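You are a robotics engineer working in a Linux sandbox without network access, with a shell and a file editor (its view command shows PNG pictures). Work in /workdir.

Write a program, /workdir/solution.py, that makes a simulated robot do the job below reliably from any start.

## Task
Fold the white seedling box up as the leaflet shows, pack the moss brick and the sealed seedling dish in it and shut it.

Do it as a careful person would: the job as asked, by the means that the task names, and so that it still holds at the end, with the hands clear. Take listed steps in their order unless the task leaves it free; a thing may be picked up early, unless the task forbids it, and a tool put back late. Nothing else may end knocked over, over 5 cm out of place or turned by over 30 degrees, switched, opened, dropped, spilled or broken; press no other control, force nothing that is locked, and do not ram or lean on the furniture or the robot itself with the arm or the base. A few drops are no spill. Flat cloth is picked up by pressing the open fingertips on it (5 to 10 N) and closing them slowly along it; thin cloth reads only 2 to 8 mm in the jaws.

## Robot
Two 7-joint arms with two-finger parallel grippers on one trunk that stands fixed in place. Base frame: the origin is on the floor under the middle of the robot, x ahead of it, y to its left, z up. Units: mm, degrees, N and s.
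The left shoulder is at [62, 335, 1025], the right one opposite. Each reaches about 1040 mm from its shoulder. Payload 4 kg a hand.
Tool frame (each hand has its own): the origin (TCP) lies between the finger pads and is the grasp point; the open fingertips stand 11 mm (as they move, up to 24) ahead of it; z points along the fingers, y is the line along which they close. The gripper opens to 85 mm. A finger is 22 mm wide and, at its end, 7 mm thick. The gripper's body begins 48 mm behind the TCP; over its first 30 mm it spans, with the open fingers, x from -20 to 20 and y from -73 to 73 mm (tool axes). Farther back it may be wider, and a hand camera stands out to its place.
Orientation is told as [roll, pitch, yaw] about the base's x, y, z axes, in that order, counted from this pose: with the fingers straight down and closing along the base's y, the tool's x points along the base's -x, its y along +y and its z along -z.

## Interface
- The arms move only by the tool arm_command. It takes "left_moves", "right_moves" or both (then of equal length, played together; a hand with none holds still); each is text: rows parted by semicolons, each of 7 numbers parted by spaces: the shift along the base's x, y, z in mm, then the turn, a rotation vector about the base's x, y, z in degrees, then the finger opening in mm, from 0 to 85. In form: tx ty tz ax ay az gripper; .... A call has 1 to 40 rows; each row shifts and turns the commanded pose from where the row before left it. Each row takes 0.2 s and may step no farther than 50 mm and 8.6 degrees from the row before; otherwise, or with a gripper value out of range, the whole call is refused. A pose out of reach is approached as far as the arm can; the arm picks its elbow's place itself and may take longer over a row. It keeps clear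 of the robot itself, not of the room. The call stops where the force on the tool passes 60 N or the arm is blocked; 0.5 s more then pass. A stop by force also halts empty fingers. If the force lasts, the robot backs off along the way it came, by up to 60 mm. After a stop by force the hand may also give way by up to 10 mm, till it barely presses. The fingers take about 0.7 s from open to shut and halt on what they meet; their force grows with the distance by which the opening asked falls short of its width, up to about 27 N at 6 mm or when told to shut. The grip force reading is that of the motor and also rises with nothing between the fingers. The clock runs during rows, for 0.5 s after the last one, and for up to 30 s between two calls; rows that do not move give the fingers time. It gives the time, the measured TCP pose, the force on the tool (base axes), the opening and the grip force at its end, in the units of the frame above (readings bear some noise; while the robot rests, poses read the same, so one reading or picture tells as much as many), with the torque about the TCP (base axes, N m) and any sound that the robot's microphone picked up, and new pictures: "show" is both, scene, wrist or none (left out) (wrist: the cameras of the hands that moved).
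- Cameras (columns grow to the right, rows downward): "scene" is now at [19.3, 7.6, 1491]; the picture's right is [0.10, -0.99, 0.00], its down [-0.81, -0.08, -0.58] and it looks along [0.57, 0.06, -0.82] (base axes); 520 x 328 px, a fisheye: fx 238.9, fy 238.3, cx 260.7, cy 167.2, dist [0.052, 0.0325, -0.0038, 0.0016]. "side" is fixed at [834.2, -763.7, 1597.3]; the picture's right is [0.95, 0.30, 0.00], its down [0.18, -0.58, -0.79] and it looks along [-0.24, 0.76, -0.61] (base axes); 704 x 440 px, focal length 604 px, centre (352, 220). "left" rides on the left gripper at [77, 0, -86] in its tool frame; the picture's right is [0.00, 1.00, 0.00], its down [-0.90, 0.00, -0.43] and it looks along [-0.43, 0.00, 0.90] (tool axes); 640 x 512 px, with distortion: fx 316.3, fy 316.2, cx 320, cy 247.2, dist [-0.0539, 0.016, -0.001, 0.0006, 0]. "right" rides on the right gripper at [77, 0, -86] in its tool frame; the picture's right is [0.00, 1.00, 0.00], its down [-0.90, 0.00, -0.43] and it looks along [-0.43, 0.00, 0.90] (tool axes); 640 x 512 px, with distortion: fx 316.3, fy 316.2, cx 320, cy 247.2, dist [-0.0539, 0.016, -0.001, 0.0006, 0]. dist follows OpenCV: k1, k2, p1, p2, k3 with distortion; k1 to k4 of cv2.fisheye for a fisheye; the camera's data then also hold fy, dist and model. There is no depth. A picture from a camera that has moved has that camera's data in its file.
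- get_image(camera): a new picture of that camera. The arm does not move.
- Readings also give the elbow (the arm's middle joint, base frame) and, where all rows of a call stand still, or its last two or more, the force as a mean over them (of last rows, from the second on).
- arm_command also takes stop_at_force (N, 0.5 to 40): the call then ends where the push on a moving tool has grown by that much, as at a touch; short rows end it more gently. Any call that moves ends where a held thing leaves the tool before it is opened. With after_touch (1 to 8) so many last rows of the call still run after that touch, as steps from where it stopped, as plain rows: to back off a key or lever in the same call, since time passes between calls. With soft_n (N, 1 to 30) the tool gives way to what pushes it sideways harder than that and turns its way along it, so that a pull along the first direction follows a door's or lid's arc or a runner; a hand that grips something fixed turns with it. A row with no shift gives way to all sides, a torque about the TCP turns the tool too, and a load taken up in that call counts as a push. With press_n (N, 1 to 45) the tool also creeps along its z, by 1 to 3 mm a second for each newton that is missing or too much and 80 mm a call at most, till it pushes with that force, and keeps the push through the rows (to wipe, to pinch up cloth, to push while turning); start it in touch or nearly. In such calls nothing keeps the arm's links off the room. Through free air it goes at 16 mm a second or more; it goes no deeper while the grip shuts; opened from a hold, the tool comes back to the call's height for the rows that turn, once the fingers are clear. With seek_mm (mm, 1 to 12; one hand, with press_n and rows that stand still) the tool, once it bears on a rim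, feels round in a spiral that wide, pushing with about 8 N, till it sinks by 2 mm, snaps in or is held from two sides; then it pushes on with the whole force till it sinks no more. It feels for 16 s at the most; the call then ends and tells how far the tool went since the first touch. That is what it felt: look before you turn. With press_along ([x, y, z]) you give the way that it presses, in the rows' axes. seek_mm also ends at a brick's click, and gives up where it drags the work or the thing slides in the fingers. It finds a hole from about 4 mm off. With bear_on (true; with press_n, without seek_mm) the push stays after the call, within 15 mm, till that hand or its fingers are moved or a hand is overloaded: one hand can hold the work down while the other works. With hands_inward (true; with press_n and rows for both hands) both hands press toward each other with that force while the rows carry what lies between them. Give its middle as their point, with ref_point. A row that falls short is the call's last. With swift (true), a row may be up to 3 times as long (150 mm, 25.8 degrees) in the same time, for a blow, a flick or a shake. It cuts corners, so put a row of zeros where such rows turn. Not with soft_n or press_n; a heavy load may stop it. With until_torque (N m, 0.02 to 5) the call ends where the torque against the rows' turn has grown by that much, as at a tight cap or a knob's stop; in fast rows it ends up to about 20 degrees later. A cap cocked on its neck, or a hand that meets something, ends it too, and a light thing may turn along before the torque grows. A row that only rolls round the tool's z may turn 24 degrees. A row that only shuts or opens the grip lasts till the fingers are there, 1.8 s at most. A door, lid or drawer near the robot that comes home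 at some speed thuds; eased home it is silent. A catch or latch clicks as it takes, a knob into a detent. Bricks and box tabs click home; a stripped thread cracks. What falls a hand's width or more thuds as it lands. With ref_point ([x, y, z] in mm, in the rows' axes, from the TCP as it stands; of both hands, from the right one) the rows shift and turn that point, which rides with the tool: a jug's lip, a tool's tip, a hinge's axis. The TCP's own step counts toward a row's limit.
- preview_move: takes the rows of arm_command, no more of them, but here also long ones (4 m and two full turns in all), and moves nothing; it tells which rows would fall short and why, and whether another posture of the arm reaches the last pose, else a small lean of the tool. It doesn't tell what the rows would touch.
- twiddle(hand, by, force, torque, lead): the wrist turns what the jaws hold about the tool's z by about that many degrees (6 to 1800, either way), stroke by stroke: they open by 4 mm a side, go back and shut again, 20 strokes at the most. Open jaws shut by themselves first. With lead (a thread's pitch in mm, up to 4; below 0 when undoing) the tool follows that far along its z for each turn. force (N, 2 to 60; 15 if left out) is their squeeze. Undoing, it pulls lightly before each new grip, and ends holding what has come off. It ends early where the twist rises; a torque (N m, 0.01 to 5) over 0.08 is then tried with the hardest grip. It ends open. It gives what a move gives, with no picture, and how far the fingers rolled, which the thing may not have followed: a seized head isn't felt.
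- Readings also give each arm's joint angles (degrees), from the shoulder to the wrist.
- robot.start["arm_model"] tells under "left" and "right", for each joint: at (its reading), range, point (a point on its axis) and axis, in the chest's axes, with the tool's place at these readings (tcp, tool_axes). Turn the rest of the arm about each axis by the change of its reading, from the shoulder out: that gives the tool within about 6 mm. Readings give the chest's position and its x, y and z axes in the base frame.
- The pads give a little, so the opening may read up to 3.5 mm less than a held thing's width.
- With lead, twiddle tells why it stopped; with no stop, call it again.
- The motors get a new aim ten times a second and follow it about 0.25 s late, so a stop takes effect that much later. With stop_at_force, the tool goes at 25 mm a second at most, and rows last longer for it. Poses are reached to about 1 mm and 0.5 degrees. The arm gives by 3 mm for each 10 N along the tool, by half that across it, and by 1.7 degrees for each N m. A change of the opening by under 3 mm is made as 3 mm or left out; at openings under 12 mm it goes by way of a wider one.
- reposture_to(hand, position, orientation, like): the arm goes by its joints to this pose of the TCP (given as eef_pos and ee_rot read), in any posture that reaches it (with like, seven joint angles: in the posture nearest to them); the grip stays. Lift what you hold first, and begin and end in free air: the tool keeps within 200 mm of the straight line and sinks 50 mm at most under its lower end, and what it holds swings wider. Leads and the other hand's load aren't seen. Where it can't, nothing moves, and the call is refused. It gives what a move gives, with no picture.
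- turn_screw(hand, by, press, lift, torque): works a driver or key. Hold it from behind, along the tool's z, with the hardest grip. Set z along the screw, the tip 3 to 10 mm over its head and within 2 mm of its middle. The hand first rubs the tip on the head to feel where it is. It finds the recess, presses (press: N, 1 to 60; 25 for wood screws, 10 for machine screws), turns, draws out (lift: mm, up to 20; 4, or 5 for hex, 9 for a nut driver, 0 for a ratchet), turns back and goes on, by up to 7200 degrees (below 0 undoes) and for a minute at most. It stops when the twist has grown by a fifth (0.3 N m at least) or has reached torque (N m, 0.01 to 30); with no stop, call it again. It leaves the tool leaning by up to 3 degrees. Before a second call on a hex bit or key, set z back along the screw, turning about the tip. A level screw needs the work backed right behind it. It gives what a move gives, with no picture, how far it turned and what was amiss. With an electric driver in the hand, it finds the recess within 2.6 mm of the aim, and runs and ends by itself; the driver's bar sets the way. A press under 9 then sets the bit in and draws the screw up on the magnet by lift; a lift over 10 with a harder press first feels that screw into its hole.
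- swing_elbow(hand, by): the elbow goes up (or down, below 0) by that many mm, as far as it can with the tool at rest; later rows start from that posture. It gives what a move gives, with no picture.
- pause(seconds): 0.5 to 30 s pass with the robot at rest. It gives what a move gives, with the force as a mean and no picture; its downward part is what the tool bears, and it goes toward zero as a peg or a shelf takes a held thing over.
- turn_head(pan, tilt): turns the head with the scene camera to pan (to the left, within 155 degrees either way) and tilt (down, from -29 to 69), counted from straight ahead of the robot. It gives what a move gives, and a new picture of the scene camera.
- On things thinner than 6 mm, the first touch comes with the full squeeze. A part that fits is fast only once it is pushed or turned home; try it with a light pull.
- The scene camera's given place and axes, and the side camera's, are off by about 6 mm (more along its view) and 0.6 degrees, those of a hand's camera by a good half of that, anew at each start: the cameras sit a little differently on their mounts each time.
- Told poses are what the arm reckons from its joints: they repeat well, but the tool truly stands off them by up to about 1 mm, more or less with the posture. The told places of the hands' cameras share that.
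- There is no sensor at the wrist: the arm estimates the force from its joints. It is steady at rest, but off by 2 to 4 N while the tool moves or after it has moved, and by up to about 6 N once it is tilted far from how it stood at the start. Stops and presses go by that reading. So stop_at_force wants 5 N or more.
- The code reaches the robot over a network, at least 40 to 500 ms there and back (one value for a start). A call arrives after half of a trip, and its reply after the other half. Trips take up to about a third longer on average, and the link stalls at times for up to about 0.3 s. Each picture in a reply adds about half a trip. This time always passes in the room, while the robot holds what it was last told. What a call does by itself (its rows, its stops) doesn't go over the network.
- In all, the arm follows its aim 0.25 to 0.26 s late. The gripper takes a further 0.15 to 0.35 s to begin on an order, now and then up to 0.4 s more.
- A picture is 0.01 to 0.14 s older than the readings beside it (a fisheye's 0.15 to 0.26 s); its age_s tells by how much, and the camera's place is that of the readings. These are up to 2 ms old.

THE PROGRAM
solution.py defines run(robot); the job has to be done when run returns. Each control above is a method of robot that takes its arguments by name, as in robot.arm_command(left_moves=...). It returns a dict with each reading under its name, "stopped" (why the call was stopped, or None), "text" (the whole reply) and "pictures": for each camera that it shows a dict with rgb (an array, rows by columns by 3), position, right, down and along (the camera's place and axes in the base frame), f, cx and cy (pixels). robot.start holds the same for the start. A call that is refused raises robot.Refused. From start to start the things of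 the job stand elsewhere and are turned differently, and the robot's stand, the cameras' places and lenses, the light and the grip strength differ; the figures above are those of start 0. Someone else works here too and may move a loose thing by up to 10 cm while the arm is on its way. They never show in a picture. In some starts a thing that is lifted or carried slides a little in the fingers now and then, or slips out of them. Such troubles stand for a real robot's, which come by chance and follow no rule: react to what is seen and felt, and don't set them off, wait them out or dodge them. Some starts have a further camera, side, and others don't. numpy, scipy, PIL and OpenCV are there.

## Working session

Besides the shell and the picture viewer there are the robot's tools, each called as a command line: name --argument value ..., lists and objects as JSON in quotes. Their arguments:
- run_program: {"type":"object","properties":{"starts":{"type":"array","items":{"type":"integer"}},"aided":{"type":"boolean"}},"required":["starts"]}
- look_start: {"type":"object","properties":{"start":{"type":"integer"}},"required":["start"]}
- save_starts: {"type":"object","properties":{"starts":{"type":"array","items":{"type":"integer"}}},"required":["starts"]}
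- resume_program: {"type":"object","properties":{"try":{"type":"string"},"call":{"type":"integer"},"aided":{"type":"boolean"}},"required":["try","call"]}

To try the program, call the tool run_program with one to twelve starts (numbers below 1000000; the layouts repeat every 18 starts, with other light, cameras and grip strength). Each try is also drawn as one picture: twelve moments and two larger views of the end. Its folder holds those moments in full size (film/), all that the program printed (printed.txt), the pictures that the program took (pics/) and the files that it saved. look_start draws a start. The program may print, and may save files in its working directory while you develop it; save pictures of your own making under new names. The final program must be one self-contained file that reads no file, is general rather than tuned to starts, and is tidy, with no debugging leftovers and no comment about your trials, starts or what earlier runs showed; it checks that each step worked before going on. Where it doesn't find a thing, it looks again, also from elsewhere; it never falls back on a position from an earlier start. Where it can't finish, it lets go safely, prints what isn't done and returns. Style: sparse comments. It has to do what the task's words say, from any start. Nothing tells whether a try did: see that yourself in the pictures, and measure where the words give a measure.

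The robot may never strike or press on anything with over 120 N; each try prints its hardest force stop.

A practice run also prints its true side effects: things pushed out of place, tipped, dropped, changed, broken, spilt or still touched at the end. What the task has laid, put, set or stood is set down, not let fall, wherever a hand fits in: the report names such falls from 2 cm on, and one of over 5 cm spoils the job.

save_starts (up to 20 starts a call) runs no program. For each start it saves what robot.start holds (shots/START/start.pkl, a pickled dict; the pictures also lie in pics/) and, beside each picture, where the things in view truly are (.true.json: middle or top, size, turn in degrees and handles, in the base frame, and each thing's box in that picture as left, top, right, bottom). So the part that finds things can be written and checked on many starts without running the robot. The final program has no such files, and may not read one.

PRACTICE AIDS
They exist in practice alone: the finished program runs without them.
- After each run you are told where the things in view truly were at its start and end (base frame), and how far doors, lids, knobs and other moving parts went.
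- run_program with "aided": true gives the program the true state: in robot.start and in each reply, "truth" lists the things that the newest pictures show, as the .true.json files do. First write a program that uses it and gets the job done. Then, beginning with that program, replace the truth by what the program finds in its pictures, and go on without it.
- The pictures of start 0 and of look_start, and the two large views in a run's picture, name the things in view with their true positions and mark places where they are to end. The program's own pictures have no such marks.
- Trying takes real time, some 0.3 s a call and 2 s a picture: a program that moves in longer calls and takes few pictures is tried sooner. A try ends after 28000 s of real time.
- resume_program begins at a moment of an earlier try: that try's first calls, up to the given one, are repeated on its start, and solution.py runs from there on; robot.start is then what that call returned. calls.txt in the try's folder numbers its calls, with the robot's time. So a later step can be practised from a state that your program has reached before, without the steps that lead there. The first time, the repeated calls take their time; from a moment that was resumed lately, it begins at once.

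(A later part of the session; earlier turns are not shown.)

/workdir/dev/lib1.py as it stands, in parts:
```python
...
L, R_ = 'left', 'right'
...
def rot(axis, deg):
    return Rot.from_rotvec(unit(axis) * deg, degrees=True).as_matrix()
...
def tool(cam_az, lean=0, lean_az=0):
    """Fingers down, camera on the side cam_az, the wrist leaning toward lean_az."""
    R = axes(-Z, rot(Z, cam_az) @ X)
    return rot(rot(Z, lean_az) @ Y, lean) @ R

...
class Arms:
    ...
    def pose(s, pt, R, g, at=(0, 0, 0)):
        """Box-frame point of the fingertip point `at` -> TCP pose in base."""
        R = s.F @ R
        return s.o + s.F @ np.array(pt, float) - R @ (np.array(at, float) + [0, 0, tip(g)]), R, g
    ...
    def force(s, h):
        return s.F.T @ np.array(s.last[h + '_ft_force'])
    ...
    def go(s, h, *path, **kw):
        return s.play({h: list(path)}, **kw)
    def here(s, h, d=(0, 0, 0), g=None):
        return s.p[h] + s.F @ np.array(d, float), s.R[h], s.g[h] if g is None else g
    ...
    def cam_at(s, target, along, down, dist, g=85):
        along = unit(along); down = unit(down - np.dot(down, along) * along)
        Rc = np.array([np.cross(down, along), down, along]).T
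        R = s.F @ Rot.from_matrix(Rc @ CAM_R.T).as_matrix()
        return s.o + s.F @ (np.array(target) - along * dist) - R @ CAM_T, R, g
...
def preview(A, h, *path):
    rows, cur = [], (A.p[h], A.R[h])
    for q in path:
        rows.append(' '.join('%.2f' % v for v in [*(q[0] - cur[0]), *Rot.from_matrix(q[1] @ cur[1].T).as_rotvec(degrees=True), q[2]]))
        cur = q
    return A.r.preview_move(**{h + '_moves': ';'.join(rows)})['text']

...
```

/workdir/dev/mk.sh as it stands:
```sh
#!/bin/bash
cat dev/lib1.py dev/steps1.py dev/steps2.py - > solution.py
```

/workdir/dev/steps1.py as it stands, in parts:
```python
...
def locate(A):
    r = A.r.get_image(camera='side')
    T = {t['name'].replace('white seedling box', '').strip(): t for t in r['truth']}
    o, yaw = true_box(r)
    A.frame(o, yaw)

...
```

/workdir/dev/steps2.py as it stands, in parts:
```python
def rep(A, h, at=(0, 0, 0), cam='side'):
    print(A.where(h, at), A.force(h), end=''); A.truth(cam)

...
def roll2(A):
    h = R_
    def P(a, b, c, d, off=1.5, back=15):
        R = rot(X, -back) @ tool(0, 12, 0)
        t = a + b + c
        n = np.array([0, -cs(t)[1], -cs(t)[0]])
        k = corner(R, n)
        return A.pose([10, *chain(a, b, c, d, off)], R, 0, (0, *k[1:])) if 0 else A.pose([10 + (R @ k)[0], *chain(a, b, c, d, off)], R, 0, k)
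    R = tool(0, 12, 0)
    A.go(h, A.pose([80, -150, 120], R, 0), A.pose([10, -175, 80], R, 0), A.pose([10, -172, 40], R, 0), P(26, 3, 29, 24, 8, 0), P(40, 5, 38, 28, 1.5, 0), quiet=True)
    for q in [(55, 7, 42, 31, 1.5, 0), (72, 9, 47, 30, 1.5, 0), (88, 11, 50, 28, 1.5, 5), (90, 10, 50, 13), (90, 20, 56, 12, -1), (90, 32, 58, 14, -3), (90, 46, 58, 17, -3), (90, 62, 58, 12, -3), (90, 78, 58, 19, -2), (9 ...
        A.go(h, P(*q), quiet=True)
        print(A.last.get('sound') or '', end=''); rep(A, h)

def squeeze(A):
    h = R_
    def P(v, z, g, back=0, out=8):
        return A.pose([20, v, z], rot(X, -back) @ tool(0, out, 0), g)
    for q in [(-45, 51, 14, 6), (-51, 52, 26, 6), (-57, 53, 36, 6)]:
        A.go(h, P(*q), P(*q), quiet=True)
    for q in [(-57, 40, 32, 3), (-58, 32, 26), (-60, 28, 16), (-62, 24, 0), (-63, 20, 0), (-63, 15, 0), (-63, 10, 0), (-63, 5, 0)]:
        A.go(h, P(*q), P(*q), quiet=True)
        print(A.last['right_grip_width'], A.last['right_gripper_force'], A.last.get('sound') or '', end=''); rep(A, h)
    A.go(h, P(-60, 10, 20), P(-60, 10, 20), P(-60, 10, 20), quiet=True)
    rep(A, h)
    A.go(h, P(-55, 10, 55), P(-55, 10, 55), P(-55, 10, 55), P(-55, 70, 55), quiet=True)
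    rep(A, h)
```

resume_program --try "runs/025_start13" --call 64 --aided true

```text
start 13: the program ran to its end; ended at 133 s after 53 calls; force stops 0; side effects: seedling box right back ear is still touched; seedling box left back ear is still touched; picture: runs/038_start13/film.png
truly, at the start (base frame, mm): white seedling box middle [478.0, 129.0, 741.0], turned -78.0 degrees; moss brick middle [712.0, -54.0, 748.0], turned 27.0 degrees; white seedling box inside top [479.0, 129.0, 743.0], turned -78.0 degrees; sealed seedling dish middle [546.0, -74.0, 748.0], turned 115.0 degrees; white seedling box right side middle [500.0, 24.0, 741.0], turned to 0.0 degrees (shut 90.0, open 0.0); red vent plug middle [728.0, -170.0, 750.0], turned 135.0 degrees; white seedling box right front ear middle [413.0, 6.0, 741.0], turned to -0.0 degrees (shut 90.0, open 0.0); white seedling box left side middle [456.0, 234.0, 741.0], turned to 0.0 degrees (shut 90.0, open 0.0); white seedling box right back ear middle [584.0, 42.0, 741.0], turned to 0.0 degrees (shut 90.0, open 0.0); white seedling box left back ear middle [541.0, 251.0, 741.0], turned to 0.0 degrees (shut 90.0, open 0.0); white seedling box left front ear middle [369.0, 216.0, 741.0], turned to -0.0 degrees (shut 90.0, open 0.0); white seedling box back wall middle [563.0, 147.0, 741.0], turned to -0.0 degrees (shut 90.0, open 0.0); red vent plug middle [774.0, -216.0, 750.0], turned 135.0 degrees; white seedling box left lid wing middle [626.0, 259.0, 741.0], turned to 0.0 degrees (shut 90.0, open 0.0); white seedling box front wall middle [392.0, 111.0, 741.0], turned to -0.0 degrees (shut 90.0, open 0.0); white seedling box right lid wing middle [666.0, 69.0, 741.0], turned to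 0.0 degrees (shut 90.0, open 0.0)
truly, at the end (base frame, mm): white seedling box middle [477.0, 129.0, 743.0], turned -80.0 degrees; moss brick middle [712.0, -54.0, 748.0], turned 27.0 degrees; white seedling box inside top [479.0, 129.0, 744.0], turned -80.0 degrees; sealed seedling dish middle [546.0, -74.0, 748.0], turned 115.0 degrees; white seedling box back wall middle [563.0, 144.0, 741.0], turned to 1.1 degrees (shut 90.0, open 0.0); white seedling box right back ear middle [558.0, 78.0, 761.0], turned to 70.5 degrees (shut 90.0, open 0.0); white seedling box left back ear middle [533.0, 203.0, 762.0], turned to 78.7 degrees (shut 90.0, open 0.0); white seedling box inner wall middle [402.0, 115.0, 796.0], turned to 51.2 degrees (shut 90.0, open 0.0); white seedling box lid middle [644.0, 158.0, 742.0], turned to 0.1 degrees (shut 90.0, open 0.0); white seedling box wall top middle [387.0, 113.0, 780.0], turned to 36.1 degrees (shut 90.0, open 0.0); white seedling box front wall middle [399.0, 115.0, 760.0], turned to 50.9 degrees (shut 90.0, open 0.0); white seedling box right front ear middle [425.0, 58.0, 763.0], turned to 88.4 degrees (shut 90.0, open 0.0); white seedling box right side middle [492.0, 44.0, 763.0], turned to 92.3 degrees (shut 90.0, open 0.0); white seedling box left side middle [463.0, 214.0, 763.0], turned to 90.6 degrees (shut 90.0, open 0.0); white seedling box left front ear middle [404.0, 177.0, 764.0], turned to 87.4 degrees (shut 90.0, open 0.0); white seedling box right lid wing middle [663.0, 62.0, 742.0], turned to 0.0 degrees (shut 90.0, open 0.0)
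truly, parts that move: white seedling box right side turns from 90 (shut) to 0 (open) degrees: 0 at the start, 0 to 92.3 on the way, 92.3 at the end; white seedling box right front ear turns from 90 (shut) to 0 (open) degrees: -0 at the start, -0 to 90.2 on the way, 88.4 at the end; white seedling box left side turns from 90 (shut) to 0 (open) degrees: 0 at the start, 0 to 92.2 on the way, 90.6 at the end; white seedling box right back ear turns from 90 (shut) to 0 (open) degrees: 0 at the start, 0 to 81.6 on the way, 70.5 at the end; white seedling box left back ear turns from 90 (shut) to 0 (open) degrees: 0 at the start, 0 to 87.2 on the way, 78.7 at the end; white seedling box left front ear turns from 90 (shut) to 0 (open) degrees: -0 at the start, -0 to 90.2 on the way, 87.4 at the end; white seedling box back wall turns from 90 (shut) to 0 (open) degrees: -0 at the start, -0 to 2.8 on the way, 1.1 at the end; white seedling box left lid wing turns from 90 (shut) to 0 (open) degrees: 0 at the start, 0 to 0 on the way, 0 at the end
 -78.0, 0) FRONT 33 INNER 30 Lbe 78 Lfe 78 Ls 64 Rbe 79 Rfe 78 Rs 63 TOP 4
[-17.7  73.1  47.8] [0.4 1.1 3.7]   T ([485.0, 129.0, 741.0], -78.0, 0) FRONT 32 Lbe 77 Lfe 78 Ls 65 Rbe 79 Rfe 78 Rs 63 TOP 4
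[-1.5 65.3 33.6] [-6.5  1.9  3.8]   T ([483.0, 137.0, 741.0], -79.0, 0) FRONT 31 Lbe 87 Lfe 84 Ls 90 Rbe 82 Rfe 78 Rs 75 TOP 4
left t 114.8 tip [-1.2 66.7 26. ] err [-1.7  3.7 -5.4] F [-5.4  1.5 10.4] g 85.6  
[ 2.2 67.8 18.1] [-2.7  1.9 16.2]   T ([483.0, 131.0, 744.0], -80.0, 2) BACK 2 FRONT 21 Lbe 86 Lfe 88 Ls 92 Rbe 78 Rfe 84 Rs 91
[  8.7 -99.8  68.8] [ 0.7 -3.7  1.1]   T ([483.0, 131.0, 744.0], -80.0, 3) BACK 3 FRONT 56 INNER 34 Lbe 86 Lfe 88 Ls 92 Rbe 78 Rfe 88 Rs 92 TOP 6
[  9.1 -76.   69.2] [ 0.2 -3.2  0.9]   T ([483.0, 131.0, 744.0], -80.0, 2) BACK 2 FRONT 73 INNER 40 Lbe 86 Lfe 89 Ls 92 Rbe 78 Rfe 89 Rs 92 TOP 8
[  9.1 -50.4  69.1] [ 1.6 -3.2  2.1]   T ([483.0, 131.0, 743.0], -80.0, 1) FRONT 91 INNER 42 Lbe 86 Lfe 90 Ls 92 Rbe 78 Rfe 90 Rs 92 TOP 9
[  9.5 -66.2  60.7] [ 0.6 -0.3  5.7]   T ([483.0, 131.0, 741.0], -80.0, 0) FRONT 84 INNER 48 Lbe 86 Lfe 89 Ls 92 Rbe 78 Rfe 90 Rs 92 TOP 10
[  9.4 -58.8  58.1] [ 2.8 -4.8  5. ]   T ([483.0, 131.0, 741.0], -80.0, 0) FRONT 91 INNER 48 Lbe 86 Lfe 90 Ls 92 Rbe 78 Rfe 90 Rs 92 TOP 12
[  9.4 -55.9  54. ] [ 3.3 -7.7 11.1]   T ([483.0, 131.0, 741.0], -80.0, 0) FRONT 91 INNER 57 Lbe 86 Lfe 90 Ls 92 Rbe 78 Rfe 90 Rs 92 TOP 21
[  8.6 -50.8  49.9] [ 3.5 -5.8  9.9]   T ([483.0, 131.0, 741.0], -80.0, 0) FRONT 91 INNER 58 Lbe 86 Lfe 90 Ls 92 Rbe 78 Rfe 90 Rs 92 TOP 37
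[  8.1 -42.2  42.5] [ 1.  -2.8  7.5]   T ([483.0, 131.0, 741.0], -80.0, 0) FRONT 91 INNER 60 Lbe 85 Lfe 90 Ls 92 Rbe 77 Rfe 90 Rs 92 TOP 53
[  8.9 -37.2  34.5] [ 0.4 -1.9  7.6]   T ([483.0, 131.0, 741.0], -80.0, 0) FRONT 91 INNER 60 Lbe 85 Lfe 90 Ls 92 Rbe 77 Rfe 90 Rs 92 TOP 64
[  9.6 -32.7  15.3] [0.4 0.6 7.2]   T ([483.0, 131.0, 741.0], -80.0, 0) FRONT 90 INNER 78 Lbe 85 Lfe 90 Ls 92 Rbe 77 Rfe 90 Rs 92 TOP 67
[  9.5 -36.5  12.6] [1.8 5.4 3.9]   T ([483.0, 131.0, 741.0], -80.0, 0) FRONT 90 INNER 86 Lbe 86 Lfe 90 Ls 92 Rbe 77 Rfe 90 Rs 92 TOP 67
[ 10.  -39.8  11.3] [0.7 5.9 3.1]   T ([483.0, 131.0, 741.0], -80.0, 0) FRONT 90 INNER 92 Lbe 85 Lfe 90 Ls 92 Rbe 77 Rfe 90 Rs 92 TOP 67
[ 11.1 -45.   10.2] [2.7 6.3 1.4]   T ([482.0, 130.0, 742.0], -79.0, 0) FRONT 90 INNER 101 Lbe 83 Lfe 90 Ls 92 Rbe 76 Rfe 90 Rs 92 TOP 67
[  7.5 -35.2  93.9] [ 0.5 -0.5 -1.5]   T ([477.0, 129.0, 743.0], -80.0, 1) FRONT 51 INNER 51 Lbe 79 Lfe 87 Ls 91 Rbe 70 Rfe 88 Rs 92 TOP 36
```

```bash
cd /workdir; sed -n 84,88p runs/038_start13/calls.txt; python3 - <<'E'
s=open('dev/steps2.py').read()
s=s.replace("(90, 62, 58, 12, -3), (90, 78, 58, 19, -2), (90, 92, 58, 26, -1), (90, 95, 70, 26, 0), (90, 92, 82, 26, 0), (90, 92, 90, 26, -2)]","(90, 62, 58, 9, -3), (90, 78, 58, 10, -4), (90, 92, 58, 11, -4), (90, 100, 58, 14, -4), (90, 97, 70, 20, -3), (90, 92, 82, 24, -3), (90, 92, 90, 24, -5), (90, 92, 90, 26, -10)]")
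open('dev/steps2.py','w').write(s)
E
dev/mk.sh <<'E'
def run(robot):
    A = Arms(robot)
    A.g = {L: 85, R_: 0}
    locate(A)
    roll2(A)
    robot.get_image(camera='left'); robot.get_image(camera='right')
    A.go(R_, A.here(R_, [0, 20, 10]), A.here(R_, [0, 25, 80]), quiet=True)
    rep(A, R_)
E
```

```text
84 116.2 s arm_command
85 116.4 s get_image
86 116.6 s get_image
87 119.0 s arm_command
88 119.9 s arm_command
```

resume_program --try "runs/038_start13" --call 86 --aided true

```text
start 13: the program ran to its end; ended at 136 s after 36 calls; force stops 0; side effects: seedling box right back ear is still touched; seedling box left back ear is still touched; picture: runs/039_start13/film.png
truly, at the start (base frame, mm): white seedling box middle [478.0, 129.0, 741.0], turned -78.0 degrees; moss brick middle [712.0, -54.0, 748.0], turned 27.0 degrees; white seedling box inside top [479.0, 129.0, 743.0], turned -78.0 degrees; sealed seedling dish middle [546.0, -74.0, 748.0], turned 115.0 degrees; white seedling box right side middle [500.0, 24.0, 741.0], turned to 0.0 degrees (shut 90.0, open 0.0); red vent plug middle [728.0, -170.0, 750.0], turned 135.0 degrees; white seedling box right front ear middle [413.0, 6.0, 741.0], turned to -0.0 degrees (shut 90.0, open 0.0); white seedling box left side middle [456.0, 234.0, 741.0], turned to 0.0 degrees (shut 90.0, open 0.0); white seedling box right back ear middle [584.0, 42.0, 741.0], turned to 0.0 degrees (shut 90.0, open 0.0); white seedling box left back ear middle [541.0, 251.0, 741.0], turned to 0.0 degrees (shut 90.0, open 0.0); white seedling box left front ear middle [369.0, 216.0, 741.0], turned to -0.0 degrees (shut 90.0, open 0.0); white seedling box back wall middle [563.0, 147.0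, 741.0], turned to -0.0 degrees (shut 90.0, open 0.0); red vent plug middle [774.0, -216.0, 750.0], turned 135.0 degrees; white seedling box left lid wing middle [626.0, 259.0, 741.0], turned to 0.0 degrees (shut 90.0, open 0.0); white seedling box front wall middle [392.0, 111.0, 741.0], turned to -0.0 degrees (shut 90.0, open 0.0); white seedling box right lid wing middle [666.0, 69.0, 741.0], turned to 0.0 degrees (shut 90.0, open 0.0)
truly, at the end (base frame, mm): white seedling box middle [468.0, 128.0, 744.0], turned -80.0 degrees; moss brick middle [712.0, -54.0, 748.0], turned 27.0 degrees; white seedling box inside top [470.0, 129.0, 745.0], turned -80.0 degrees; sealed seedling dish middle [546.0, -74.0, 748.0], turned 115.0 degrees; white seedling box back wall middle [554.0, 144.0, 741.0], turned to 2.0 degrees (shut 90.0, open 0.0); white seedling box right back ear middle [554.0, 77.0, 761.0], turned to 60.3 degrees (shut 90.0, open 0.0); white seedling box left back ear middle [528.0, 205.0, 761.0], turned to 67.7 degrees (shut 90.0, open 0.0); white seedling box inner wall middle [396.0, 115.0, 796.0], turned to 55.8 degrees (shut 90.0, open 0.0); white seedling box lid middle [635.0, 159.0, 742.0], turned to 0.1 degrees (shut 90.0, open 0.0); white seedling box wall top middle [379.0, 112.0, 782.0], turned to 39.9 degrees (shut 90.0, open 0.0); white seedling box right front ear middle [417.0, 58.0, 766.0], turned to 88.3 degrees (shut 90.0, open 0.0); white seedling box front wall middle [390.0, 114.0, 763.0], turned to 51.2 degrees (shut 90.0, open 0.0); white seedling box right side middle [484.0, 44.0, 764.0], turned to 91.8 degrees (shut 90.0, open 0.0); white seedling box left front ear middle [395.0, 176.0, 766.0], turned to 88.3 degrees (shut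 90.0, open 0.0); white seedling box left side middle [453.0, 213.0, 764.0], turned to 91.9 degrees (shut 90.0, open 0.0); white seedling box right lid wing middle [654.0, 64.0, 742.0], turned to 0.0 degrees (shut 90.0, open 0.0)
truly, parts that move: white seedling box right side turns from 90 (shut) to 0 (open) degrees: 0 at the start, 0 to 92.3 on the way, 91.8 at the end; white seedling box right front ear turns from 90 (shut) to 0 (open) degrees: -0 at the start, -0 to 90.1 on the way, 88.3 at the end; white seedling box left side turns from 90 (shut) to 0 (open) degrees: 0 at the start, 0 to 92.2 on the way, 91.9 at the end; white seedling box right back ear turns from 90 (shut) to 0 (open) degrees: 0 at the start, 0 to 81.6 on the way, 60.3 at the end; white seedling box left back ear turns from 90 (shut) to 0 (open) degrees: 0 at the start, 0 to 87.2 on the way, 67.7 at the end; white seedling box left front ear turns from 90 (shut) to 0 (open) degrees: -0 at the start, -0 to 90.2 on the way, 88.3 at the end; white seedling box back wall turns from 90 (shut) to 0 (open) degrees: -0 at the start, -0 to 2.7 on the way, 2 at the end; white seedling box left lid wing turns from 90 (shut) to 0 (open) degrees: 0 at the start, 0 to 0 on the way, 0 at the end
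[  10.2 -100.6   67.6] [ 0.6 -2.9  0.3]   T ([483.0, 131.0, 744.0], -80.0, 3) BACK 3 FRONT 56 INNER 34 Lbe 86 Lfe 88 Ls 92 Rbe 78 Rfe 88 Rs 92 TOP 6
[ 11.  -76.5  68.2] [ 1.7 -4.7  1.7]   T ([483.0, 131.0, 743.0], -80.0, 2) BACK 2 FRONT 73 INNER 40 Lbe 86 Lfe 89 Ls 92 Rbe 78 Rfe 89 Rs 92 TOP 8
[ 10.8 -50.7  67.8] [ 2.5 -4.8  2.6]   T ([483.0, 131.0, 743.0], -80.0, 1) FRONT 91 INNER 43 Lbe 86 Lfe 90 Ls 92 Rbe 78 Rfe 90 Rs 92 TOP 10
[ 10.1 -67.5  60.5] [ 1.7 -0.3  5.5]   T ([483.0, 131.0, 741.0], -80.0, 0) FRONT 84 INNER 47 Lbe 86 Lfe 89 Ls 92 Rbe 78 Rfe 90 Rs 92 TOP 10
[ 10.1 -60.1  57.9] [-0.  -6.4  6.3]   T ([483.0, 131.0, 741.0], -80.0, 0) FRONT 91 INNER 48 Lbe 86 Lfe 90 Ls 92 Rbe 78 Rfe 90 Rs 92 TOP 12
[  9.9 -57.3  54.2] [ 3.1 -7.  10.3]   T ([483.0, 131.0, 741.0], -80.0, 0) FRONT 91 INNER 56 Lbe 86 Lfe 90 Ls 92 Rbe 78 Rfe 90 Rs 92 TOP 20
[  9.3 -52.2  50.1] [ 2.1 -6.1  9.1]   T ([483.0, 131.0, 741.0], -80.0, 0) FRONT 91 INNER 56 Lbe 86 Lfe 90 Ls 92 Rbe 78 Rfe 90 Rs 92 TOP 39
[  9.3 -45.3  44.7] [ 0.2 -4.4  9.1]   T ([483.0, 131.0, 741.0], -80.0, 0) FRONT 91 INNER 56 Lbe 86 Lfe 90 Ls 92 Rbe 78 Rfe 90 Rs 92 TOP 53
[  9.5 -45.4  40.7] [-0.7  0.2 11.2]   T ([483.0, 131.0, 741.0], -80.0, 0) FRONT 91 INNER 56 Lbe 86 Lfe 90 Ls 92 Rbe 78 Rfe 90 Rs 92 TOP 64
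[  9.7 -41.1  31. ] [ 1.3  3.3 10.7]   T ([483.0, 131.0, 741.0], -80.0, 0) FRONT 90 INNER 69 Lbe 86 Lfe 90 Ls 92 Rbe 78 Rfe 90 Rs 92 TOP 68
[ 11.1 -46.   16. ] [0.4 5.5 5. ]   T ([483.0, 131.0, 741.0], -80.0, 0) FRONT 90 INNER 97 Lbe 86 Lfe 90 Ls 92 Rbe 78 Rfe 90 Rs 92 TOP 73
[ 11.7 -45.5  12.1] [1.7 4.2 7. ]   T ([483.0, 131.0, 741.0], -80.0, 0) FRONT 89 INNER 97 Lbe 86 Lfe 90 Ls 92 Rbe 78 Rfe 90 Rs 92 TOP 74
[ 11.4 -45.9   9.1] [2.6 6.7 6.7]   T ([483.0, 131.0, 741.0], -80.0, 0) FRONT 89 INNER 99 Lbe 86 Lfe 90 Ls 92 Rbe 78 Rfe 90 Rs 92 TOP 73
[ 11.6 -53.9   6.4] [1.7 4.9 3.9]   T ([475.0, 130.0, 741.0], -80.0, 0) FRONT 89 INNER 99 Lbe 76 Lfe 90 Ls 92 Rbe 68 Rfe 90 Rs 92 TOP 73
[ 12.5 -57.4   5.8] [2.1 4.8 3.6]   T ([471.0, 128.0, 741.0], -80.0, 0) FRONT 89 INNER 100 Lbe 71 Lfe 90 Ls 92 Rbe 64 Rfe 90 Rs 92 TOP 72
[ 11.5 -39.4  82.5] [ 0.7 -1.3  0.8]   T ([468.0, 128.0, 744.0], -80.0, 2) BACK 2 FRONT 51 INNER 56 Lbe 68 Lfe 88 Ls 92 Rbe 60 Rfe 88 Rs 92 TOP 40
```

```bash
cd /workdir; python3 - <<'E'
s=open('dev/steps2.py').read()
i=s.index('def squeeze')
s=s[:i]+'''def squeeze(A):
    h = R_
    def P(v, z, g, back=0, out=8):
        return A.pose([10, v, z], rot(X, -back) @ tool(0, out, 0), g)
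    for q in [(-41, 47, 0, 10), (-48, 48, 14, 10), (-55, 49, 24, 10), (-61, 50, 32, 10)]:
        A.go(h, P(*q), P(*q), quiet=True)
        rep(A, h)
    for q in [(-61, 38, 30, 3), (-60, 34, 19), (-60, 27, 16), (-61, 21, 13), (-62, 16, 0), (-62.5, 11, 0), (-63, 6, 0)]:
        A.go(h, P(*q), P(*q), quiet=True)
        print(A.last['right_grip_width'], A.last['right_gripper_force'], A.last.get('sound') or '', end=''); rep(A, h)
    A.go(h, P(-61, 10, 20), P(-61, 10, 20), P(-61, 10, 20), quiet=True)
    rep(A, h)
    A.go(h, P(-55, 10, 55), P(-55, 10, 55), P(-55, 10, 55), P(-55, 70, 55), quiet=True)
    rep(A, h)
'''
open('dev/steps2.py','w').write(s)
E
dev/mk.sh <<'E'
def run(robot):
    A = Arms(robot)
    A.g = {L: 85, R_: 0}
    locate(A)
    squeeze(A)
E
```

```text
(no output)
```

resume_program --try "runs/039_start13" --call 106 --aided true

```text
start 13: the program ran to its end; ended at 148 s after 27 calls; force stops 0; side effects: seedling box right back ear is still touched; seedling box left back ear is still touched; picture: runs/040_start13/film.png
truly, at the start (base frame, mm): white seedling box middle [478.0, 129.0, 741.0], turned -78.0 degrees; moss brick middle [712.0, -54.0, 748.0], turned 27.0 degrees; white seedling box inside top [479.0, 129.0, 743.0], turned -78.0 degrees; sealed seedling dish middle [546.0, -74.0, 748.0], turned 115.0 degrees; white seedling box right side middle [500.0, 24.0, 741.0], turned to 0.0 degrees (shut 90.0, open 0.0); red vent plug middle [728.0, -170.0, 750.0], turned 135.0 degrees; white seedling box right front ear middle [413.0, 6.0, 741.0], turned to -0.0 degrees (shut 90.0, open 0.0); white seedling box left side middle [456.0, 234.0, 741.0], turned to 0.0 degrees (shut 90.0, open 0.0); white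 seedling box right back ear middle [584.0, 42.0, 741.0], turned to 0.0 degrees (shut 90.0, open 0.0); white seedling box left back ear middle [541.0, 251.0, 741.0], turned to 0.0 degrees (shut 90.0, open 0.0); white seedling box left front ear middle [369.0, 216.0, 741.0], turned to -0.0 degrees (shut 90.0, open 0.0); white seedling box back wall middle [563.0, 147.0, 741.0], turned to -0.0 degrees (shut 90.0, open 0.0); red vent plug middle [774.0, -216.0, 750.0], turned 135.0 degrees; white seedling box left lid wing middle [626.0, 259.0, 741.0], turned to 0.0 degrees (shut 90.0, open 0.0); white seedling box front wall middle [392.0, 111.0, 741.0], turned to -0.0 degrees (shut 90.0, open 0.0); white seedling box right lid wing middle [666.0, 69.0, 741.0], turned to 0.0 degrees (shut 90.0, open 0.0)
truly, at the end (base frame, mm): white seedling box middle [485.0, 132.0, 744.0], turned -80.0 degrees; white seedling box inside top [487.0, 133.0, 745.0], turned -80.0 degrees; sealed seedling dish middle [546.0, -74.0, 748.0], turned 115.0 degrees; white seedling box back wall middle [571.0, 147.0, 741.0], turned to 2.1 degrees (shut 90.0, open 0.0); white seedling box inner wall middle [413.0, 120.0, 794.0], turned to 67.5 degrees (shut 90.0, open 0.0); white seedling box wall top middle [395.0, 117.0, 783.0], turned to 33.8 degrees (shut 90.0, open 0.0); white seedling box right back ear middle [562.0, 82.0, 761.0], turned to 80.0 degrees (shut 90.0, open 0.0); white seedling box front wall middle [407.0, 119.0, 763.0], turned to 52.1 degrees (shut 90.0, open 0.0); white seedling box left back ear middle [538.0, 205.0, 761.0], turned to 89.6 degrees (shut 90.0, open 0.0); white seedling box right front ear middle [433.0, 63.0, 765.0], turned to 88.5 degrees (shut 90.0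, open 0.0); white seedling box left front ear middle [413.0, 181.0, 765.0], turned to 88.3 degrees (shut 90.0, open 0.0); white seedling box lid middle [652.0, 161.0, 742.0], turned to -0.0 degrees (shut 90.0, open 0.0); white seedling box right side middle [500.0, 48.0, 764.0], turned to 92.2 degrees (shut 90.0, open 0.0); white seedling box left side middle [471.0, 217.0, 764.0], turned to 91.9 degrees (shut 90.0, open 0.0); white seedling box right lid wing middle [670.0, 65.0, 742.0], turned to 0.0 degrees (shut 90.0, open 0.0); white seedling box left lid wing middle [638.0, 257.0, 742.0], turned to 0.0 degrees (shut 90.0, open 0.0)
truly, parts that move: white seedling box right side turns from 90 (shut) to 0 (open) degrees: 0 at the start, 0 to 92.3 on the way, 92.2 at the end; white seedling box right front ear turns from 90 (shut) to 0 (open) degrees: -0 at the start, -0 to 90.1 on the way, 88.5 at the end; white seedling box left side turns from 90 (shut) to 0 (open) degrees: 0 at the start, 0 to 92.2 on the way, 91.9 at the end; white seedling box right back ear turns from 90 (shut) to 0 (open) degrees: 0 at the start, 0 to 80 on the way, 80 at the end; white seedling box left back ear turns from 90 (shut) to 0 (open) degrees: 0 at the start, 0 to 89.6 on the way, 89.6 at the end; white seedling box left front ear turns from 90 (shut) to 0 (open) degrees: -0 at the start, -0 to 90.2 on the way, 88.3 at the end; white seedling box back wall turns from 90 (shut) to 0 (open) degrees: -0 at the start, -0 to 2.7 on the way, 2.1 at the end; white seedling box left lid wing turns from 90 (shut) to 0 (open) degrees: 0 at the start, 0 to 0 on the way, 0 at the end
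[ 10.6 -43.   43.5] [ 0.7 -0.4  5.3]   T ([483.0, 131.0, 741.0], -80.0, 0) FRONT 90 INNER 48 Lbe 86 Lfe 90 Ls 92 Rbe 78 Rfe 90 Rs 92 TOP 58
[ 11.1 -48.9  44.9] [0.7 1.1 4.3]   T ([483.0, 131.0, 741.0], -80.0, 0) FRONT 78 INNER 52 Lbe 86 Lfe 89 Ls 92 Rbe 78 Rfe 90 Rs 92 TOP 60
[ 10.9 -56.6  44.9] [1.4 1.1 4.6]   T ([483.0, 131.0, 741.0], -80.0, 0) FRONT 72 INNER 55 Lbe 86 Lfe 89 Ls 92 Rbe 78 Rfe 90 Rs 92 TOP 62
[ 11.  -62.5  45.4] [1.6 0.6 3.2]   T ([483.0, 131.0, 741.0], -80.0, 0) FRONT 70 INNER 56 Lbe 86 Lfe 89 Ls 92 Rbe 78 Rfe 90 Rs 92 TOP 63
32.0 8.2 [ 10.4 -63.2  40.8] [ 2.8 -2.  14.1]   T ([483.0, 131.0, 741.0], -80.0, 0) FRONT 71 INNER 61 Lbe 86 Lfe 89 Ls 92 Rbe 78 Rfe 90 Rs 92 TOP 62
21.6 7.2 [ 10.2 -60.7  31.1] [ 1.4 -0.3  7.2]   T ([483.0, 131.0, 741.0], -80.0, 0) FRONT 85 INNER 84 Lbe 86 Lfe 89 Ls 92 Rbe 78 Rfe 90 Rs 92 TOP 61
right t 139.4 tip [ 10.7 -59.9  22.9] err [ 0.6  0.1 -4.1] F [-0.5 -0.   2.2] g 18.0 stopped in row 2 (right hand): the held thing left the tool; the comma 
18.0 3.7 [ 10.7 -59.9  22.9] [-0.5 -0.   2.2]   T ([483.0, 131.0, 742.0], -80.0, 0) FRONT 88 INNER 102 Lbe 86 Lfe 90 Ls 92 Rbe 77 Rfe 90 Rs 92 TOP 58
15.2 2.3 [  9.7 -60.9  22.1] [ 2.3 -1.3  1. ]   T ([483.0, 131.0, 742.0], -80.0, 0) FRONT 89 INNER 109 Lbe 86 Lfe 90 Ls 92 Rbe 78 Rfe 90 Rs 92 TOP 56
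9.2 21.3 [ 10.  -63.1  21.2] [ 4.5 -3.1 10.3]   T ([483.0, 131.0, 741.0], -80.0, 0) FRONT 91 INNER 121 Lbe 86 Lfe 90 Ls 92 Rbe 78 Rfe 90 Rs 92 TOP 58
9.2 20.6 [ 10.  -63.   21.1] [ 6.6 -4.  18. ]   T ([483.0, 131.0, 741.0], -80.0, 0) FRONT 91 INNER 120 Lbe 86 Lfe 90 Ls 92 Rbe 78 Rfe 90 Rs 92 TOP 59
9.2 20.6 [  7.1 -61.2  13. ] [ 5.7 -5.  29.9]   T ([485.0, 132.0, 741.0], -80.0, 0) FRONT 91 INNER 118 Lbe 89 Lfe 90 Ls 92 Rbe 80 Rfe 90 Rs 92 TOP 61
[  9.5 -60.4   3.1] [ 1.7 -0.6  7.6]   T ([485.0, 132.0, 741.0], -80.0, 0) FRONT 90 INNER 116 Lbe 89 Lfe 90 Ls 92 Rbe 80 Rfe 90 Rs 92 TOP 58
[ 10.  -54.9  60.4] [ 1.2 -0.2  0.6]   T ([485.0, 132.0, 744.0], -80.0, 2) BACK 2 FRONT 52 INNER 68 Lbe 90 Lfe 88 Ls 92 Rbe 80 Rfe 88 Rs 92 TOP 34
```

```bash
cd /workdir; sed -n 122,127p runs/040_start13/calls.txt; cat >> dev/steps2.py <<'E'

def press_ridge(A):
    R = tool(90, 20, 180)
    P = lambda v, z: A.pose([-45, v, z], R, 0)
    A.go(L, A.here(L, [0, 0, 40]), A.pose([-20, 60, 90], tool(90, 15, 135), 0), P(-62, 70), P(-62, 54), quiet=True)
    A.go(R_, A.here(R_, [0, 0, 3], 14), A.here(R_, [0, 0, 3], 14), A.here(R_, [0, 0, 3], 14), quiet=True)
    rep(A, L)
    for n in (15, 25, 35, 45):
        A.go(L, *[A.here(L)] * 5, press_n=n, press_along=[0, 0, -1], bear_on=True, quiet=True)
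        print(A.last.get('sound') or '', end=''); rep(A, L)
    A.go(R_, *[A.here(R_, g=0)] * 3, quiet=True)
    print(A.last.get('sound') or '', end=''); rep(A, L)
    A.go(L, A.here(L, [0, 0, 40]), quiet=True)
    rep(A, L)
    A.go(R_, *[A.here(R_, g=30)] * 3, quiet=True)
    rep(A, R_)
E
dev/mk.sh <<'E'
def run(robot):
    A = Arms(robot)
    A.g = {L: 85, R_: 0}
    locate(A)
    press_ridge(A)
E
```

```text
122 141.1 s arm_command
123 141.1 s get_image
124 142.2 s arm_command
125 142.3 s get_image
126 143.3 s arm_command
127 143.4 s get_image
```

resume_program --try "runs/040_start13" --call 125 --aided true

```text
start 13: the program ran to its end; ended at 158 s after 18 calls; force stops 0; side effects: seedling box front is still touched; seedling box inner is still touched; picture: runs/041_start13/film.png
truly, at the start (base frame, mm): white seedling box middle [478.0, 129.0, 741.0], turned -78.0 degrees; moss brick middle [712.0, -54.0, 748.0], turned 27.0 degrees; white seedling box inside top [479.0, 129.0, 743.0], turned -78.0 degrees; sealed seedling dish middle [546.0, -74.0, 748.0], turned 115.0 degrees; white seedling box right side middle [500.0, 24.0, 741.0], turned to 0.0 degrees (shut 90.0, open 0.0); red vent plug middle [728.0, -170.0, 750.0], turned 135.0 degrees; white seedling box right front ear middle [413.0, 6.0, 741.0], turned to -0.0 degrees (shut 90.0, open 0.0); white seedling box left side middle [456.0, 234.0, 741.0], turned to 0.0 degrees (shut 90.0, open 0.0); white seedling box right back ear middle [584.0, 42.0, 741.0], turned to 0.0 degrees (shut 90.0, open 0.0); white seedling box left back ear middle [541.0, 251.0, 741.0], turned to 0.0 degrees (shut 90.0, open 0.0); white seedling box left front ear middle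 [369.0, 216.0, 741.0], turned to -0.0 degrees (shut 90.0, open 0.0); white seedling box back wall middle [563.0, 147.0, 741.0], turned to -0.0 degrees (shut 90.0, open 0.0); red vent plug middle [774.0, -216.0, 750.0], turned 135.0 degrees; white seedling box left lid wing middle [626.0, 259.0, 741.0], turned to 0.0 degrees (shut 90.0, open 0.0); white seedling box front wall middle [392.0, 111.0, 741.0], turned to -0.0 degrees (shut 90.0, open 0.0); white seedling box right lid wing middle [666.0, 69.0, 741.0], turned to 0.0 degrees (shut 90.0, open 0.0)
truly, at the end (base frame, mm): white seedling box middle [463.0, 137.0, 741.0], turned -77.0 degrees; white seedling box inside top [465.0, 137.0, 743.0], turned -77.0 degrees; sealed seedling dish middle [546.0, -74.0, 748.0], turned 115.0 degrees; white seedling box inner wall middle [413.0, 126.0, 771.0], turned to 98.3 degrees (shut 90.0, open 0.0); white seedling box wall top middle [399.0, 123.0, 785.0], turned to 47.4 degrees (shut 90.0, open 0.0); white seedling box front wall middle [397.0, 122.0, 762.0], turned to 87.2 degrees (shut 90.0, open 0.0); white seedling box left front ear middle [387.0, 184.0, 764.0], turned to 89.2 degrees (shut 90.0, open 0.0); white seedling box right front ear middle [415.0, 62.0, 764.0], turned to 89.2 degrees (shut 90.0, open 0.0); white seedling box left side middle [444.0, 223.0, 762.0], turned to 86.2 degrees (shut 90.0, open 0.0); white seedling box right side middle [482.0, 51.0, 762.0], turned to 86.2 degrees (shut 90.0, open 0.0); white seedling box left back ear middle [515.0, 215.0, 763.0], turned to 78.0 degrees (shut 90.0, open 0.0); white seedling box right back ear middle [544.0, 89.0, 763.0], turned to 77.7 degrees (shut 90.0, open 0.0); white seedling box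 back wall middle [548.0, 156.0, 742.0], turned to 0.0 degrees (shut 90.0, open 0.0); white seedling box lid middle [628.0, 174.0, 742.0], turned to -0.0 degrees (shut 90.0, open 0.0); white seedling box left lid wing middle [609.0, 270.0, 742.0], turned to 0.0 degrees (shut 90.0, open 0.0); white seedling box right lid wing middle [652.0, 80.0, 742.0], turned to 0.0 degrees (shut 90.0, open 0.0)
truly, parts that move: white seedling box right side turns from 90 (shut) to 0 (open) degrees: 0 at the start, 0 to 92.3 on the way, 86.2 at the end; white seedling box right front ear turns from 90 (shut) to 0 (open) degrees: -0 at the start, -0 to 90.1 on the way, 89.2 at the end; white seedling box left side turns from 90 (shut) to 0 (open) degrees: 0 at the start, 0 to 92.2 on the way, 86.2 at the end; white seedling box right back ear turns from 90 (shut) to 0 (open) degrees: 0 at the start, 0 to 77.8 on the way, 77.7 at the end; white seedling box left back ear turns from 90 (shut) to 0 (open) degrees: 0 at the start, 0 to 86.1 on the way, 78 at the end; white seedling box left front ear turns from 90 (shut) to 0 (open) degrees: -0 at the start, -0 to 90.2 on the way, 89.2 at the end; white seedling box back wall turns from 90 (shut) to 0 (open) degrees: -0 at the start, -0.7 to 0.5 on the way, 0 at the end; white seedling box left lid wing turns from 90 (shut) to 0 (open) degrees: 0 at the start, 0 to 0 on the way, 0 at the end
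[-48.2 -54.7  47.1] [ 4.1 19.3  1.1]   T ([468.0, 136.0, 742.0], -78.0, 0) FRONT 90 INNER 115 Lbe 78 Lfe 90 Ls 88 Rbe 78 Rfe 90 Rs 88 TOP 52
left t 147.1 tip [-48.4 -54.   43.4] err [ 0.2 -2.6 -9.2] F [ 1.1  0.3 -0.5] g 0.0 stopped in row 4 (right hand): the held thing left the tool; the comma 
[-48.4 -54.   43.4] [ 1.1  0.3 -0.5]   T ([468.0, 136.0, 742.0], -78.0, 0) FRONT 90 INNER 116 Lbe 78 Lfe 90 Ls 87 Rbe 78 Rfe 90 Rs 87 TOP 54
[-48.  -53.9  20. ] [1.3 0.1 0.2]   T ([468.0, 136.0, 742.0], -78.0, 0) FRONT 90 INNER 116 Lbe 78 Lfe 90 Ls 87 Rbe 78 Rfe 90 Rs 87 TOP 54
[-46.5 -52.1   4. ] [ 3.3 -2.5 30.5]   T ([467.0, 136.0, 742.0], -78.0, 0) FRONT 90 INNER 116 Lbe 78 Lfe 90 Ls 87 Rbe 78 Rfe 90 Rs 87 TOP 54
[-46.5 -51.7   3.1] [ 1.4 -5.1 44.7]   T ([467.0, 136.0, 742.0], -78.0, 0) FRONT 90 INNER 116 Lbe 78 Lfe 90 Ls 87 Rbe 78 Rfe 90 Rs 87 TOP 54
[-46.4 -51.4   3. ] [ 1.8 -4.8 44.3]   T ([468.0, 136.0, 742.0], -78.0, 0) FRONT 91 INNER 121 Lbe 78 Lfe 90 Ls 87 Rbe 78 Rfe 90 Rs 87 TOP 58
[-48.5 -54.9  22.8] [ 2.4 -1.3 -6.6]   T ([472.0, 138.0, 747.0], -78.0, 2) FRONT 91 INNER 120 Lbe 78 Lfe 90 Ls 87 Rbe 78 Rfe 90 Rs 87 TOP 59
[  4.  -72.2  18.6] [ 1.3 -0.1  3.3]   T ([463.0, 137.0, 741.0], -77.0, 0) FRONT 87 INNER 98 Lbe 78 Lfe 89 Ls 86 Rbe 78 Rfe 89 Rs 86 TOP 47
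```

```bash
cd /workdir; python3 - <<'E'
s=open('dev/steps2.py').read()
s=s.replace('''    A.go(L, A.here(L, [0, 0, 40]), A.pose([-20, 60, 90], tool(90, 15, 135), 0), P(-62, 70), P(-62, 54), quiet=True)
    A.go(R_, A.here(R_, [0, 0, 3], 14), A.here(R_, [0, 0, 3], 14), A.here(R_, [0, 0, 3], 14), quiet=True)
''','''    A.go(R_, A.here(R_, [0, 0, 3], 14), A.here(R_, [0, 0, 3], 14), A.here(R_, [0, 0, 3], 14), quiet=True)
    A.go(R_, A.pose([45, -61.5, 19], tool(0, 22, 0), 14), quiet=True)
    A.go(R_, A.here(R_, g=0), A.here(R_, g=0), quiet=True)
    A.go(L, A.here(L, [0, 0, 40]), A.pose([-40, 60, 90], tool(90, 15, 135), 0), P(-60, 70), P(-62, 56), quiet=True)
    A.go(R_, A.here(R_, g=13), A.here(R_, g=13), A.here(R_, g=13), quiet=True)
''').replace("P = lambda v, z: A.pose([-45, v, z], R, 0)","P = lambda v, z: A.pose([-40, v, z], R, 0)")
open('dev/steps2.py','w').write(s)
E
dev/mk.sh <<'E'
def run(robot):
    A = Arms(robot)
    A.g = {L: 85, R_: 0}
    locate(A)
    press_ridge(A)
E
```

```text
(no output)
```

resume_program --try "runs/040_start13" --call 125 --aided true

```text
start 13: the program ran to its end; ended at 163 s after 21 calls; force stops 0; side effects: seedling box front is still touched; seedling box inner is still touched; picture: runs/042_start13/film.png
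truly, at the start (base frame, mm): white seedling box middle [478.0, 129.0, 741.0], turned -78.0 degrees; moss brick middle [712.0, -54.0, 748.0], turned 27.0 degrees; white seedling box inside top [479.0, 129.0, 743.0], turned -78.0 degrees; sealed seedling dish middle [546.0, -74.0, 748.0], turned 115.0 degrees; white seedling box right side middle [500.0, 24.0, 741.0], turned to 0.0 degrees (shut 90.0, open 0.0); red vent plug middle [728.0, -170.0, 750.0], turned 135.0 degrees; white seedling box right front ear middle [413.0, 6.0, 741.0], turned to -0.0 degrees (shut 90.0, open 0.0); white seedling box left side middle [456.0, 234.0, 741.0], turned to 0.0 degrees (shut 90.0, open 0.0); white seedling box right back ear middle [584.0, 42.0, 741.0], turned to 0.0 degrees (shut 90.0, open 0.0); white seedling box left back ear middle [541.0, 251.0, 741.0], turned to 0.0 degrees (shut 90.0, open 0.0); white seedling box left front ear middle [369.0, 216.0, 741.0], turned to -0.0 degrees (shut 90.0, open 0.0); white seedling box back wall middle [563.0, 147.0, 741.0], turned to -0.0 degrees (shut 90.0, open 0.0); red vent plug middle [774.0, -216.0, 750.0], turned 135.0 degrees; white seedling box left lid wing middle [626.0, 259.0, 741.0], turned to 0.0 degrees (shut 90.0, open 0.0); white seedling box front wall middle [392.0, 111.0, 741.0], turned to -0.0 degrees (shut 90.0, open 0.0); white seedling box right lid wing middle [666.0, 69.0, 741.0], turned to 0.0 degrees (shut 90.0, open 0.0)
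truly, at the end (base frame, mm): white seedling box middle [478.0, 105.0, 741.0], turned -81.0 degrees; moss brick middle [712.0, -54.0, 748.0], turned 27.0 degrees; white seedling box inside top [480.0, 105.0, 743.0], turned -81.0 degrees; sealed seedling dish middle [546.0, -74.0, 748.0], turned 115.0 degrees; white seedling box inner wall middle [428.0, 97.0, 770.0], turned to 94.7 degrees (shut 90.0, open 0.0); white seedling box wall top middle [414.0, 94.0, 785.0], turned to 52.2 degrees (shut 90.0, open 0.0); white seedling box front wall middle [412.0, 94.0, 762.0], turned to 87.7 degrees (shut 90.0, open 0.0); white seedling box right front ear middle [426.0, 33.0, 764.0], turned to 89.2 degrees (shut 90.0, open 0.0); white seedling box left front ear middle [405.0, 156.0, 764.0], turned to 89.2 degrees (shut 90.0, open 0.0); white seedling box right side middle [493.0, 18.0, 762.0], turned to 85.4 degrees (shut 90.0, open 0.0); white seedling box left side middle [464.0, 192.0, 762.0], turned to 85.4 degrees (shut 90.0, open 0.0); white seedling box right back ear middle [557.0, 51.0, 764.0], turned to 75.2 degrees (shut 90.0, open 0.0); white seedling box left back ear middle [538.0, 182.0, 764.0], turned to 69.1 degrees (shut 90.0, open 0.0); white seedling box back wall middle [564.0, 119.0, 741.0], turned to 0.0 degrees (shut 90.0, open 0.0); white seedling box lid middle [645.0, 132.0, 742.0], turned to -0.0 degrees (shut 90.0, open 0.0); white seedling box right lid wing middle [664.0, 37.0, 742.0], turned to 0.1 degrees (shut 90.0, open 0.0)
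truly, parts that move: white seedling box right side turns from 90 (shut) to 0 (open) degrees: 0 at the start, 0 to 92.3 on the way, 85.4 at the end; white seedling box right front ear turns from 90 (shut) to 0 (open) degrees: -0 at the start, -0 to 90.3 on the way, 89.2 at the end; white seedling box left side turns from 90 (shut) to 0 (open) degrees: 0 at the start, 0 to 92.2 on the way, 85.4 at the end; white seedling box right back ear turns from 90 (shut) to 0 (open) degrees: 0 at the start, 0 to 77.7 on the way, 75.2 at the end; white seedling box left back ear turns from 90 (shut) to 0 (open) degrees: 0 at the start, 0 to 86 on the way, 69.1 at the end; white seedling box left front ear turns from 90 (shut) to 0 (open) degrees: -0 at the start, -0 to 90.3 on the way, 89.2 at the end; white seedling box back wall turns from 90 (shut) to 0 (open) degrees: -0 at the start, -0 to 0.6 on the way, 0 at the end; white seedling box left lid wing turns from 90 (shut) to 0 (open) degrees: 0 at the start, 0 to 0.1 on the way, 0.1 at the end
right t 145.2 tip [ 42.9 -64.3  13.6] err [-2.1 -2.6 -5.4] F [-0.  -0.8  1.8] g 14.4 stopped in row 2 (right hand): the held thing left the tool; the comma 
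[-42.6 -65.8  47.7] [ 0.4 -0.6  3.7]   T ([486.0, 107.0, 741.0], -81.0, 0) FRONT 90 INNER 116 Lbe 69 Lfe 90 Ls 87 Rbe 75 Rfe 90 Rs 87 TOP 57
[-42.8 -64.9  46.4] [ 0.2 -1.3 15.1]   T ([486.0, 107.0, 741.0], -81.0, 0) FRONT 91 INNER 111 Lbe 69 Lfe 90 Ls 88 Rbe 75 Rfe 90 Rs 88 TOP 64
[-42.6 -64.4  45.7] [-1.7 -3.3 27. ]   T ([486.0, 107.0, 741.0], -81.0, 0) FRONT 91 INNER 106 Lbe 69 Lfe 90 Ls 88 Rbe 75 Rfe 90 Rs 88 TOP 70
[-42.5 -64.3  45.6] [-2.6 -4.3 34.4]   T ([486.0, 107.0, 741.0], -81.0, 0) FRONT 91 INNER 106 Lbe 69 Lfe 90 Ls 88 Rbe 75 Rfe 90 Rs 88 TOP 70
[-42.6 -64.3  45.6] [-3.4 -6.1 44.1]   T ([486.0, 107.0, 741.0], -81.0, 0) FRONT 91 INNER 106 Lbe 69 Lfe 90 Ls 88 Rbe 75 Rfe 90 Rs 88 TOP 70
[-42.5 -64.2  45.6] [-3.5 -6.1 44. ]   T ([486.0, 107.0, 741.0], -81.0, 0) FRONT 91 INNER 106 Lbe 69 Lfe 90 Ls 88 Rbe 75 Rfe 90 Rs 88 TOP 70
[-42.6 -65.7  67.2] [ 2.3  0.3 -0.7]   T ([488.0, 108.0, 742.0], -80.0, 0) FRONT 90 INNER 110 Lbe 69 Lfe 90 Ls 88 Rbe 75 Rfe 90 Rs 88 TOP 70
[ 42.9 -63.7  14.7] [ 1.  -0.6  1.6]   T ([478.0, 105.0, 741.0], -81.0, 0) FRONT 88 INNER 95 Lbe 69 Lfe 89 Ls 85 Rbe 75 Rfe 89 Rs 85 TOP 52
```

```bash
cd /workdir; dev/mk.sh <<'E'
def run(robot):
    A = Arms(robot)
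    A.g = {L: 0, R_: 0}
    locate(A)
    R = tool(90, 20, 180)
    P = lambda v, z: A.pose([-40, v, z], R, 0)
    A.go(L, P(-60, 52), quiet=True)
    A.go(R_, A.here(R_, [0,0,-3]), quiet=True)
    for n in (15, 25, 35, 45):
        A.go(L, *[A.here(L)] * 5, press_n=n, press_along=[0, 0, -1], bear_on=True, quiet=True)
        print(A.last.get('sound') or '', A.last['right_grip_width'], A.force(R_), end=''); rep(A, L)
    A.go(L, A.here(L, [0, 0, 60]), quiet=True)
    rep(A, L)
    for cam in [([-86, -62, 25], [1, 0.1, -0.9], [0.6, 0, -1], 140), ([-48, -58, 4], [0.2, -0.6, -1], [0, 1, 0], 150)]:
        q = A.cam_at(*cam)
        print(preview(A, L, q)[:100])
    A.go(L, A.pose([-170, -62, 60], tool(180, 20, 180), 85), quiet=True)
    robot.get_image(camera='left')
    A.go(L, A.pose([-50, -20, 60], tool(90, 20, 135), 85), quiet=True) if 0 else None
    robot.get_image(camera='right')
    A.go(R_, *[A.here(R_, g=30)] * 3, quiet=True)
    rep(A, R_)
    robot.get_image(camera='left')
E
```

```text
(no output)
```

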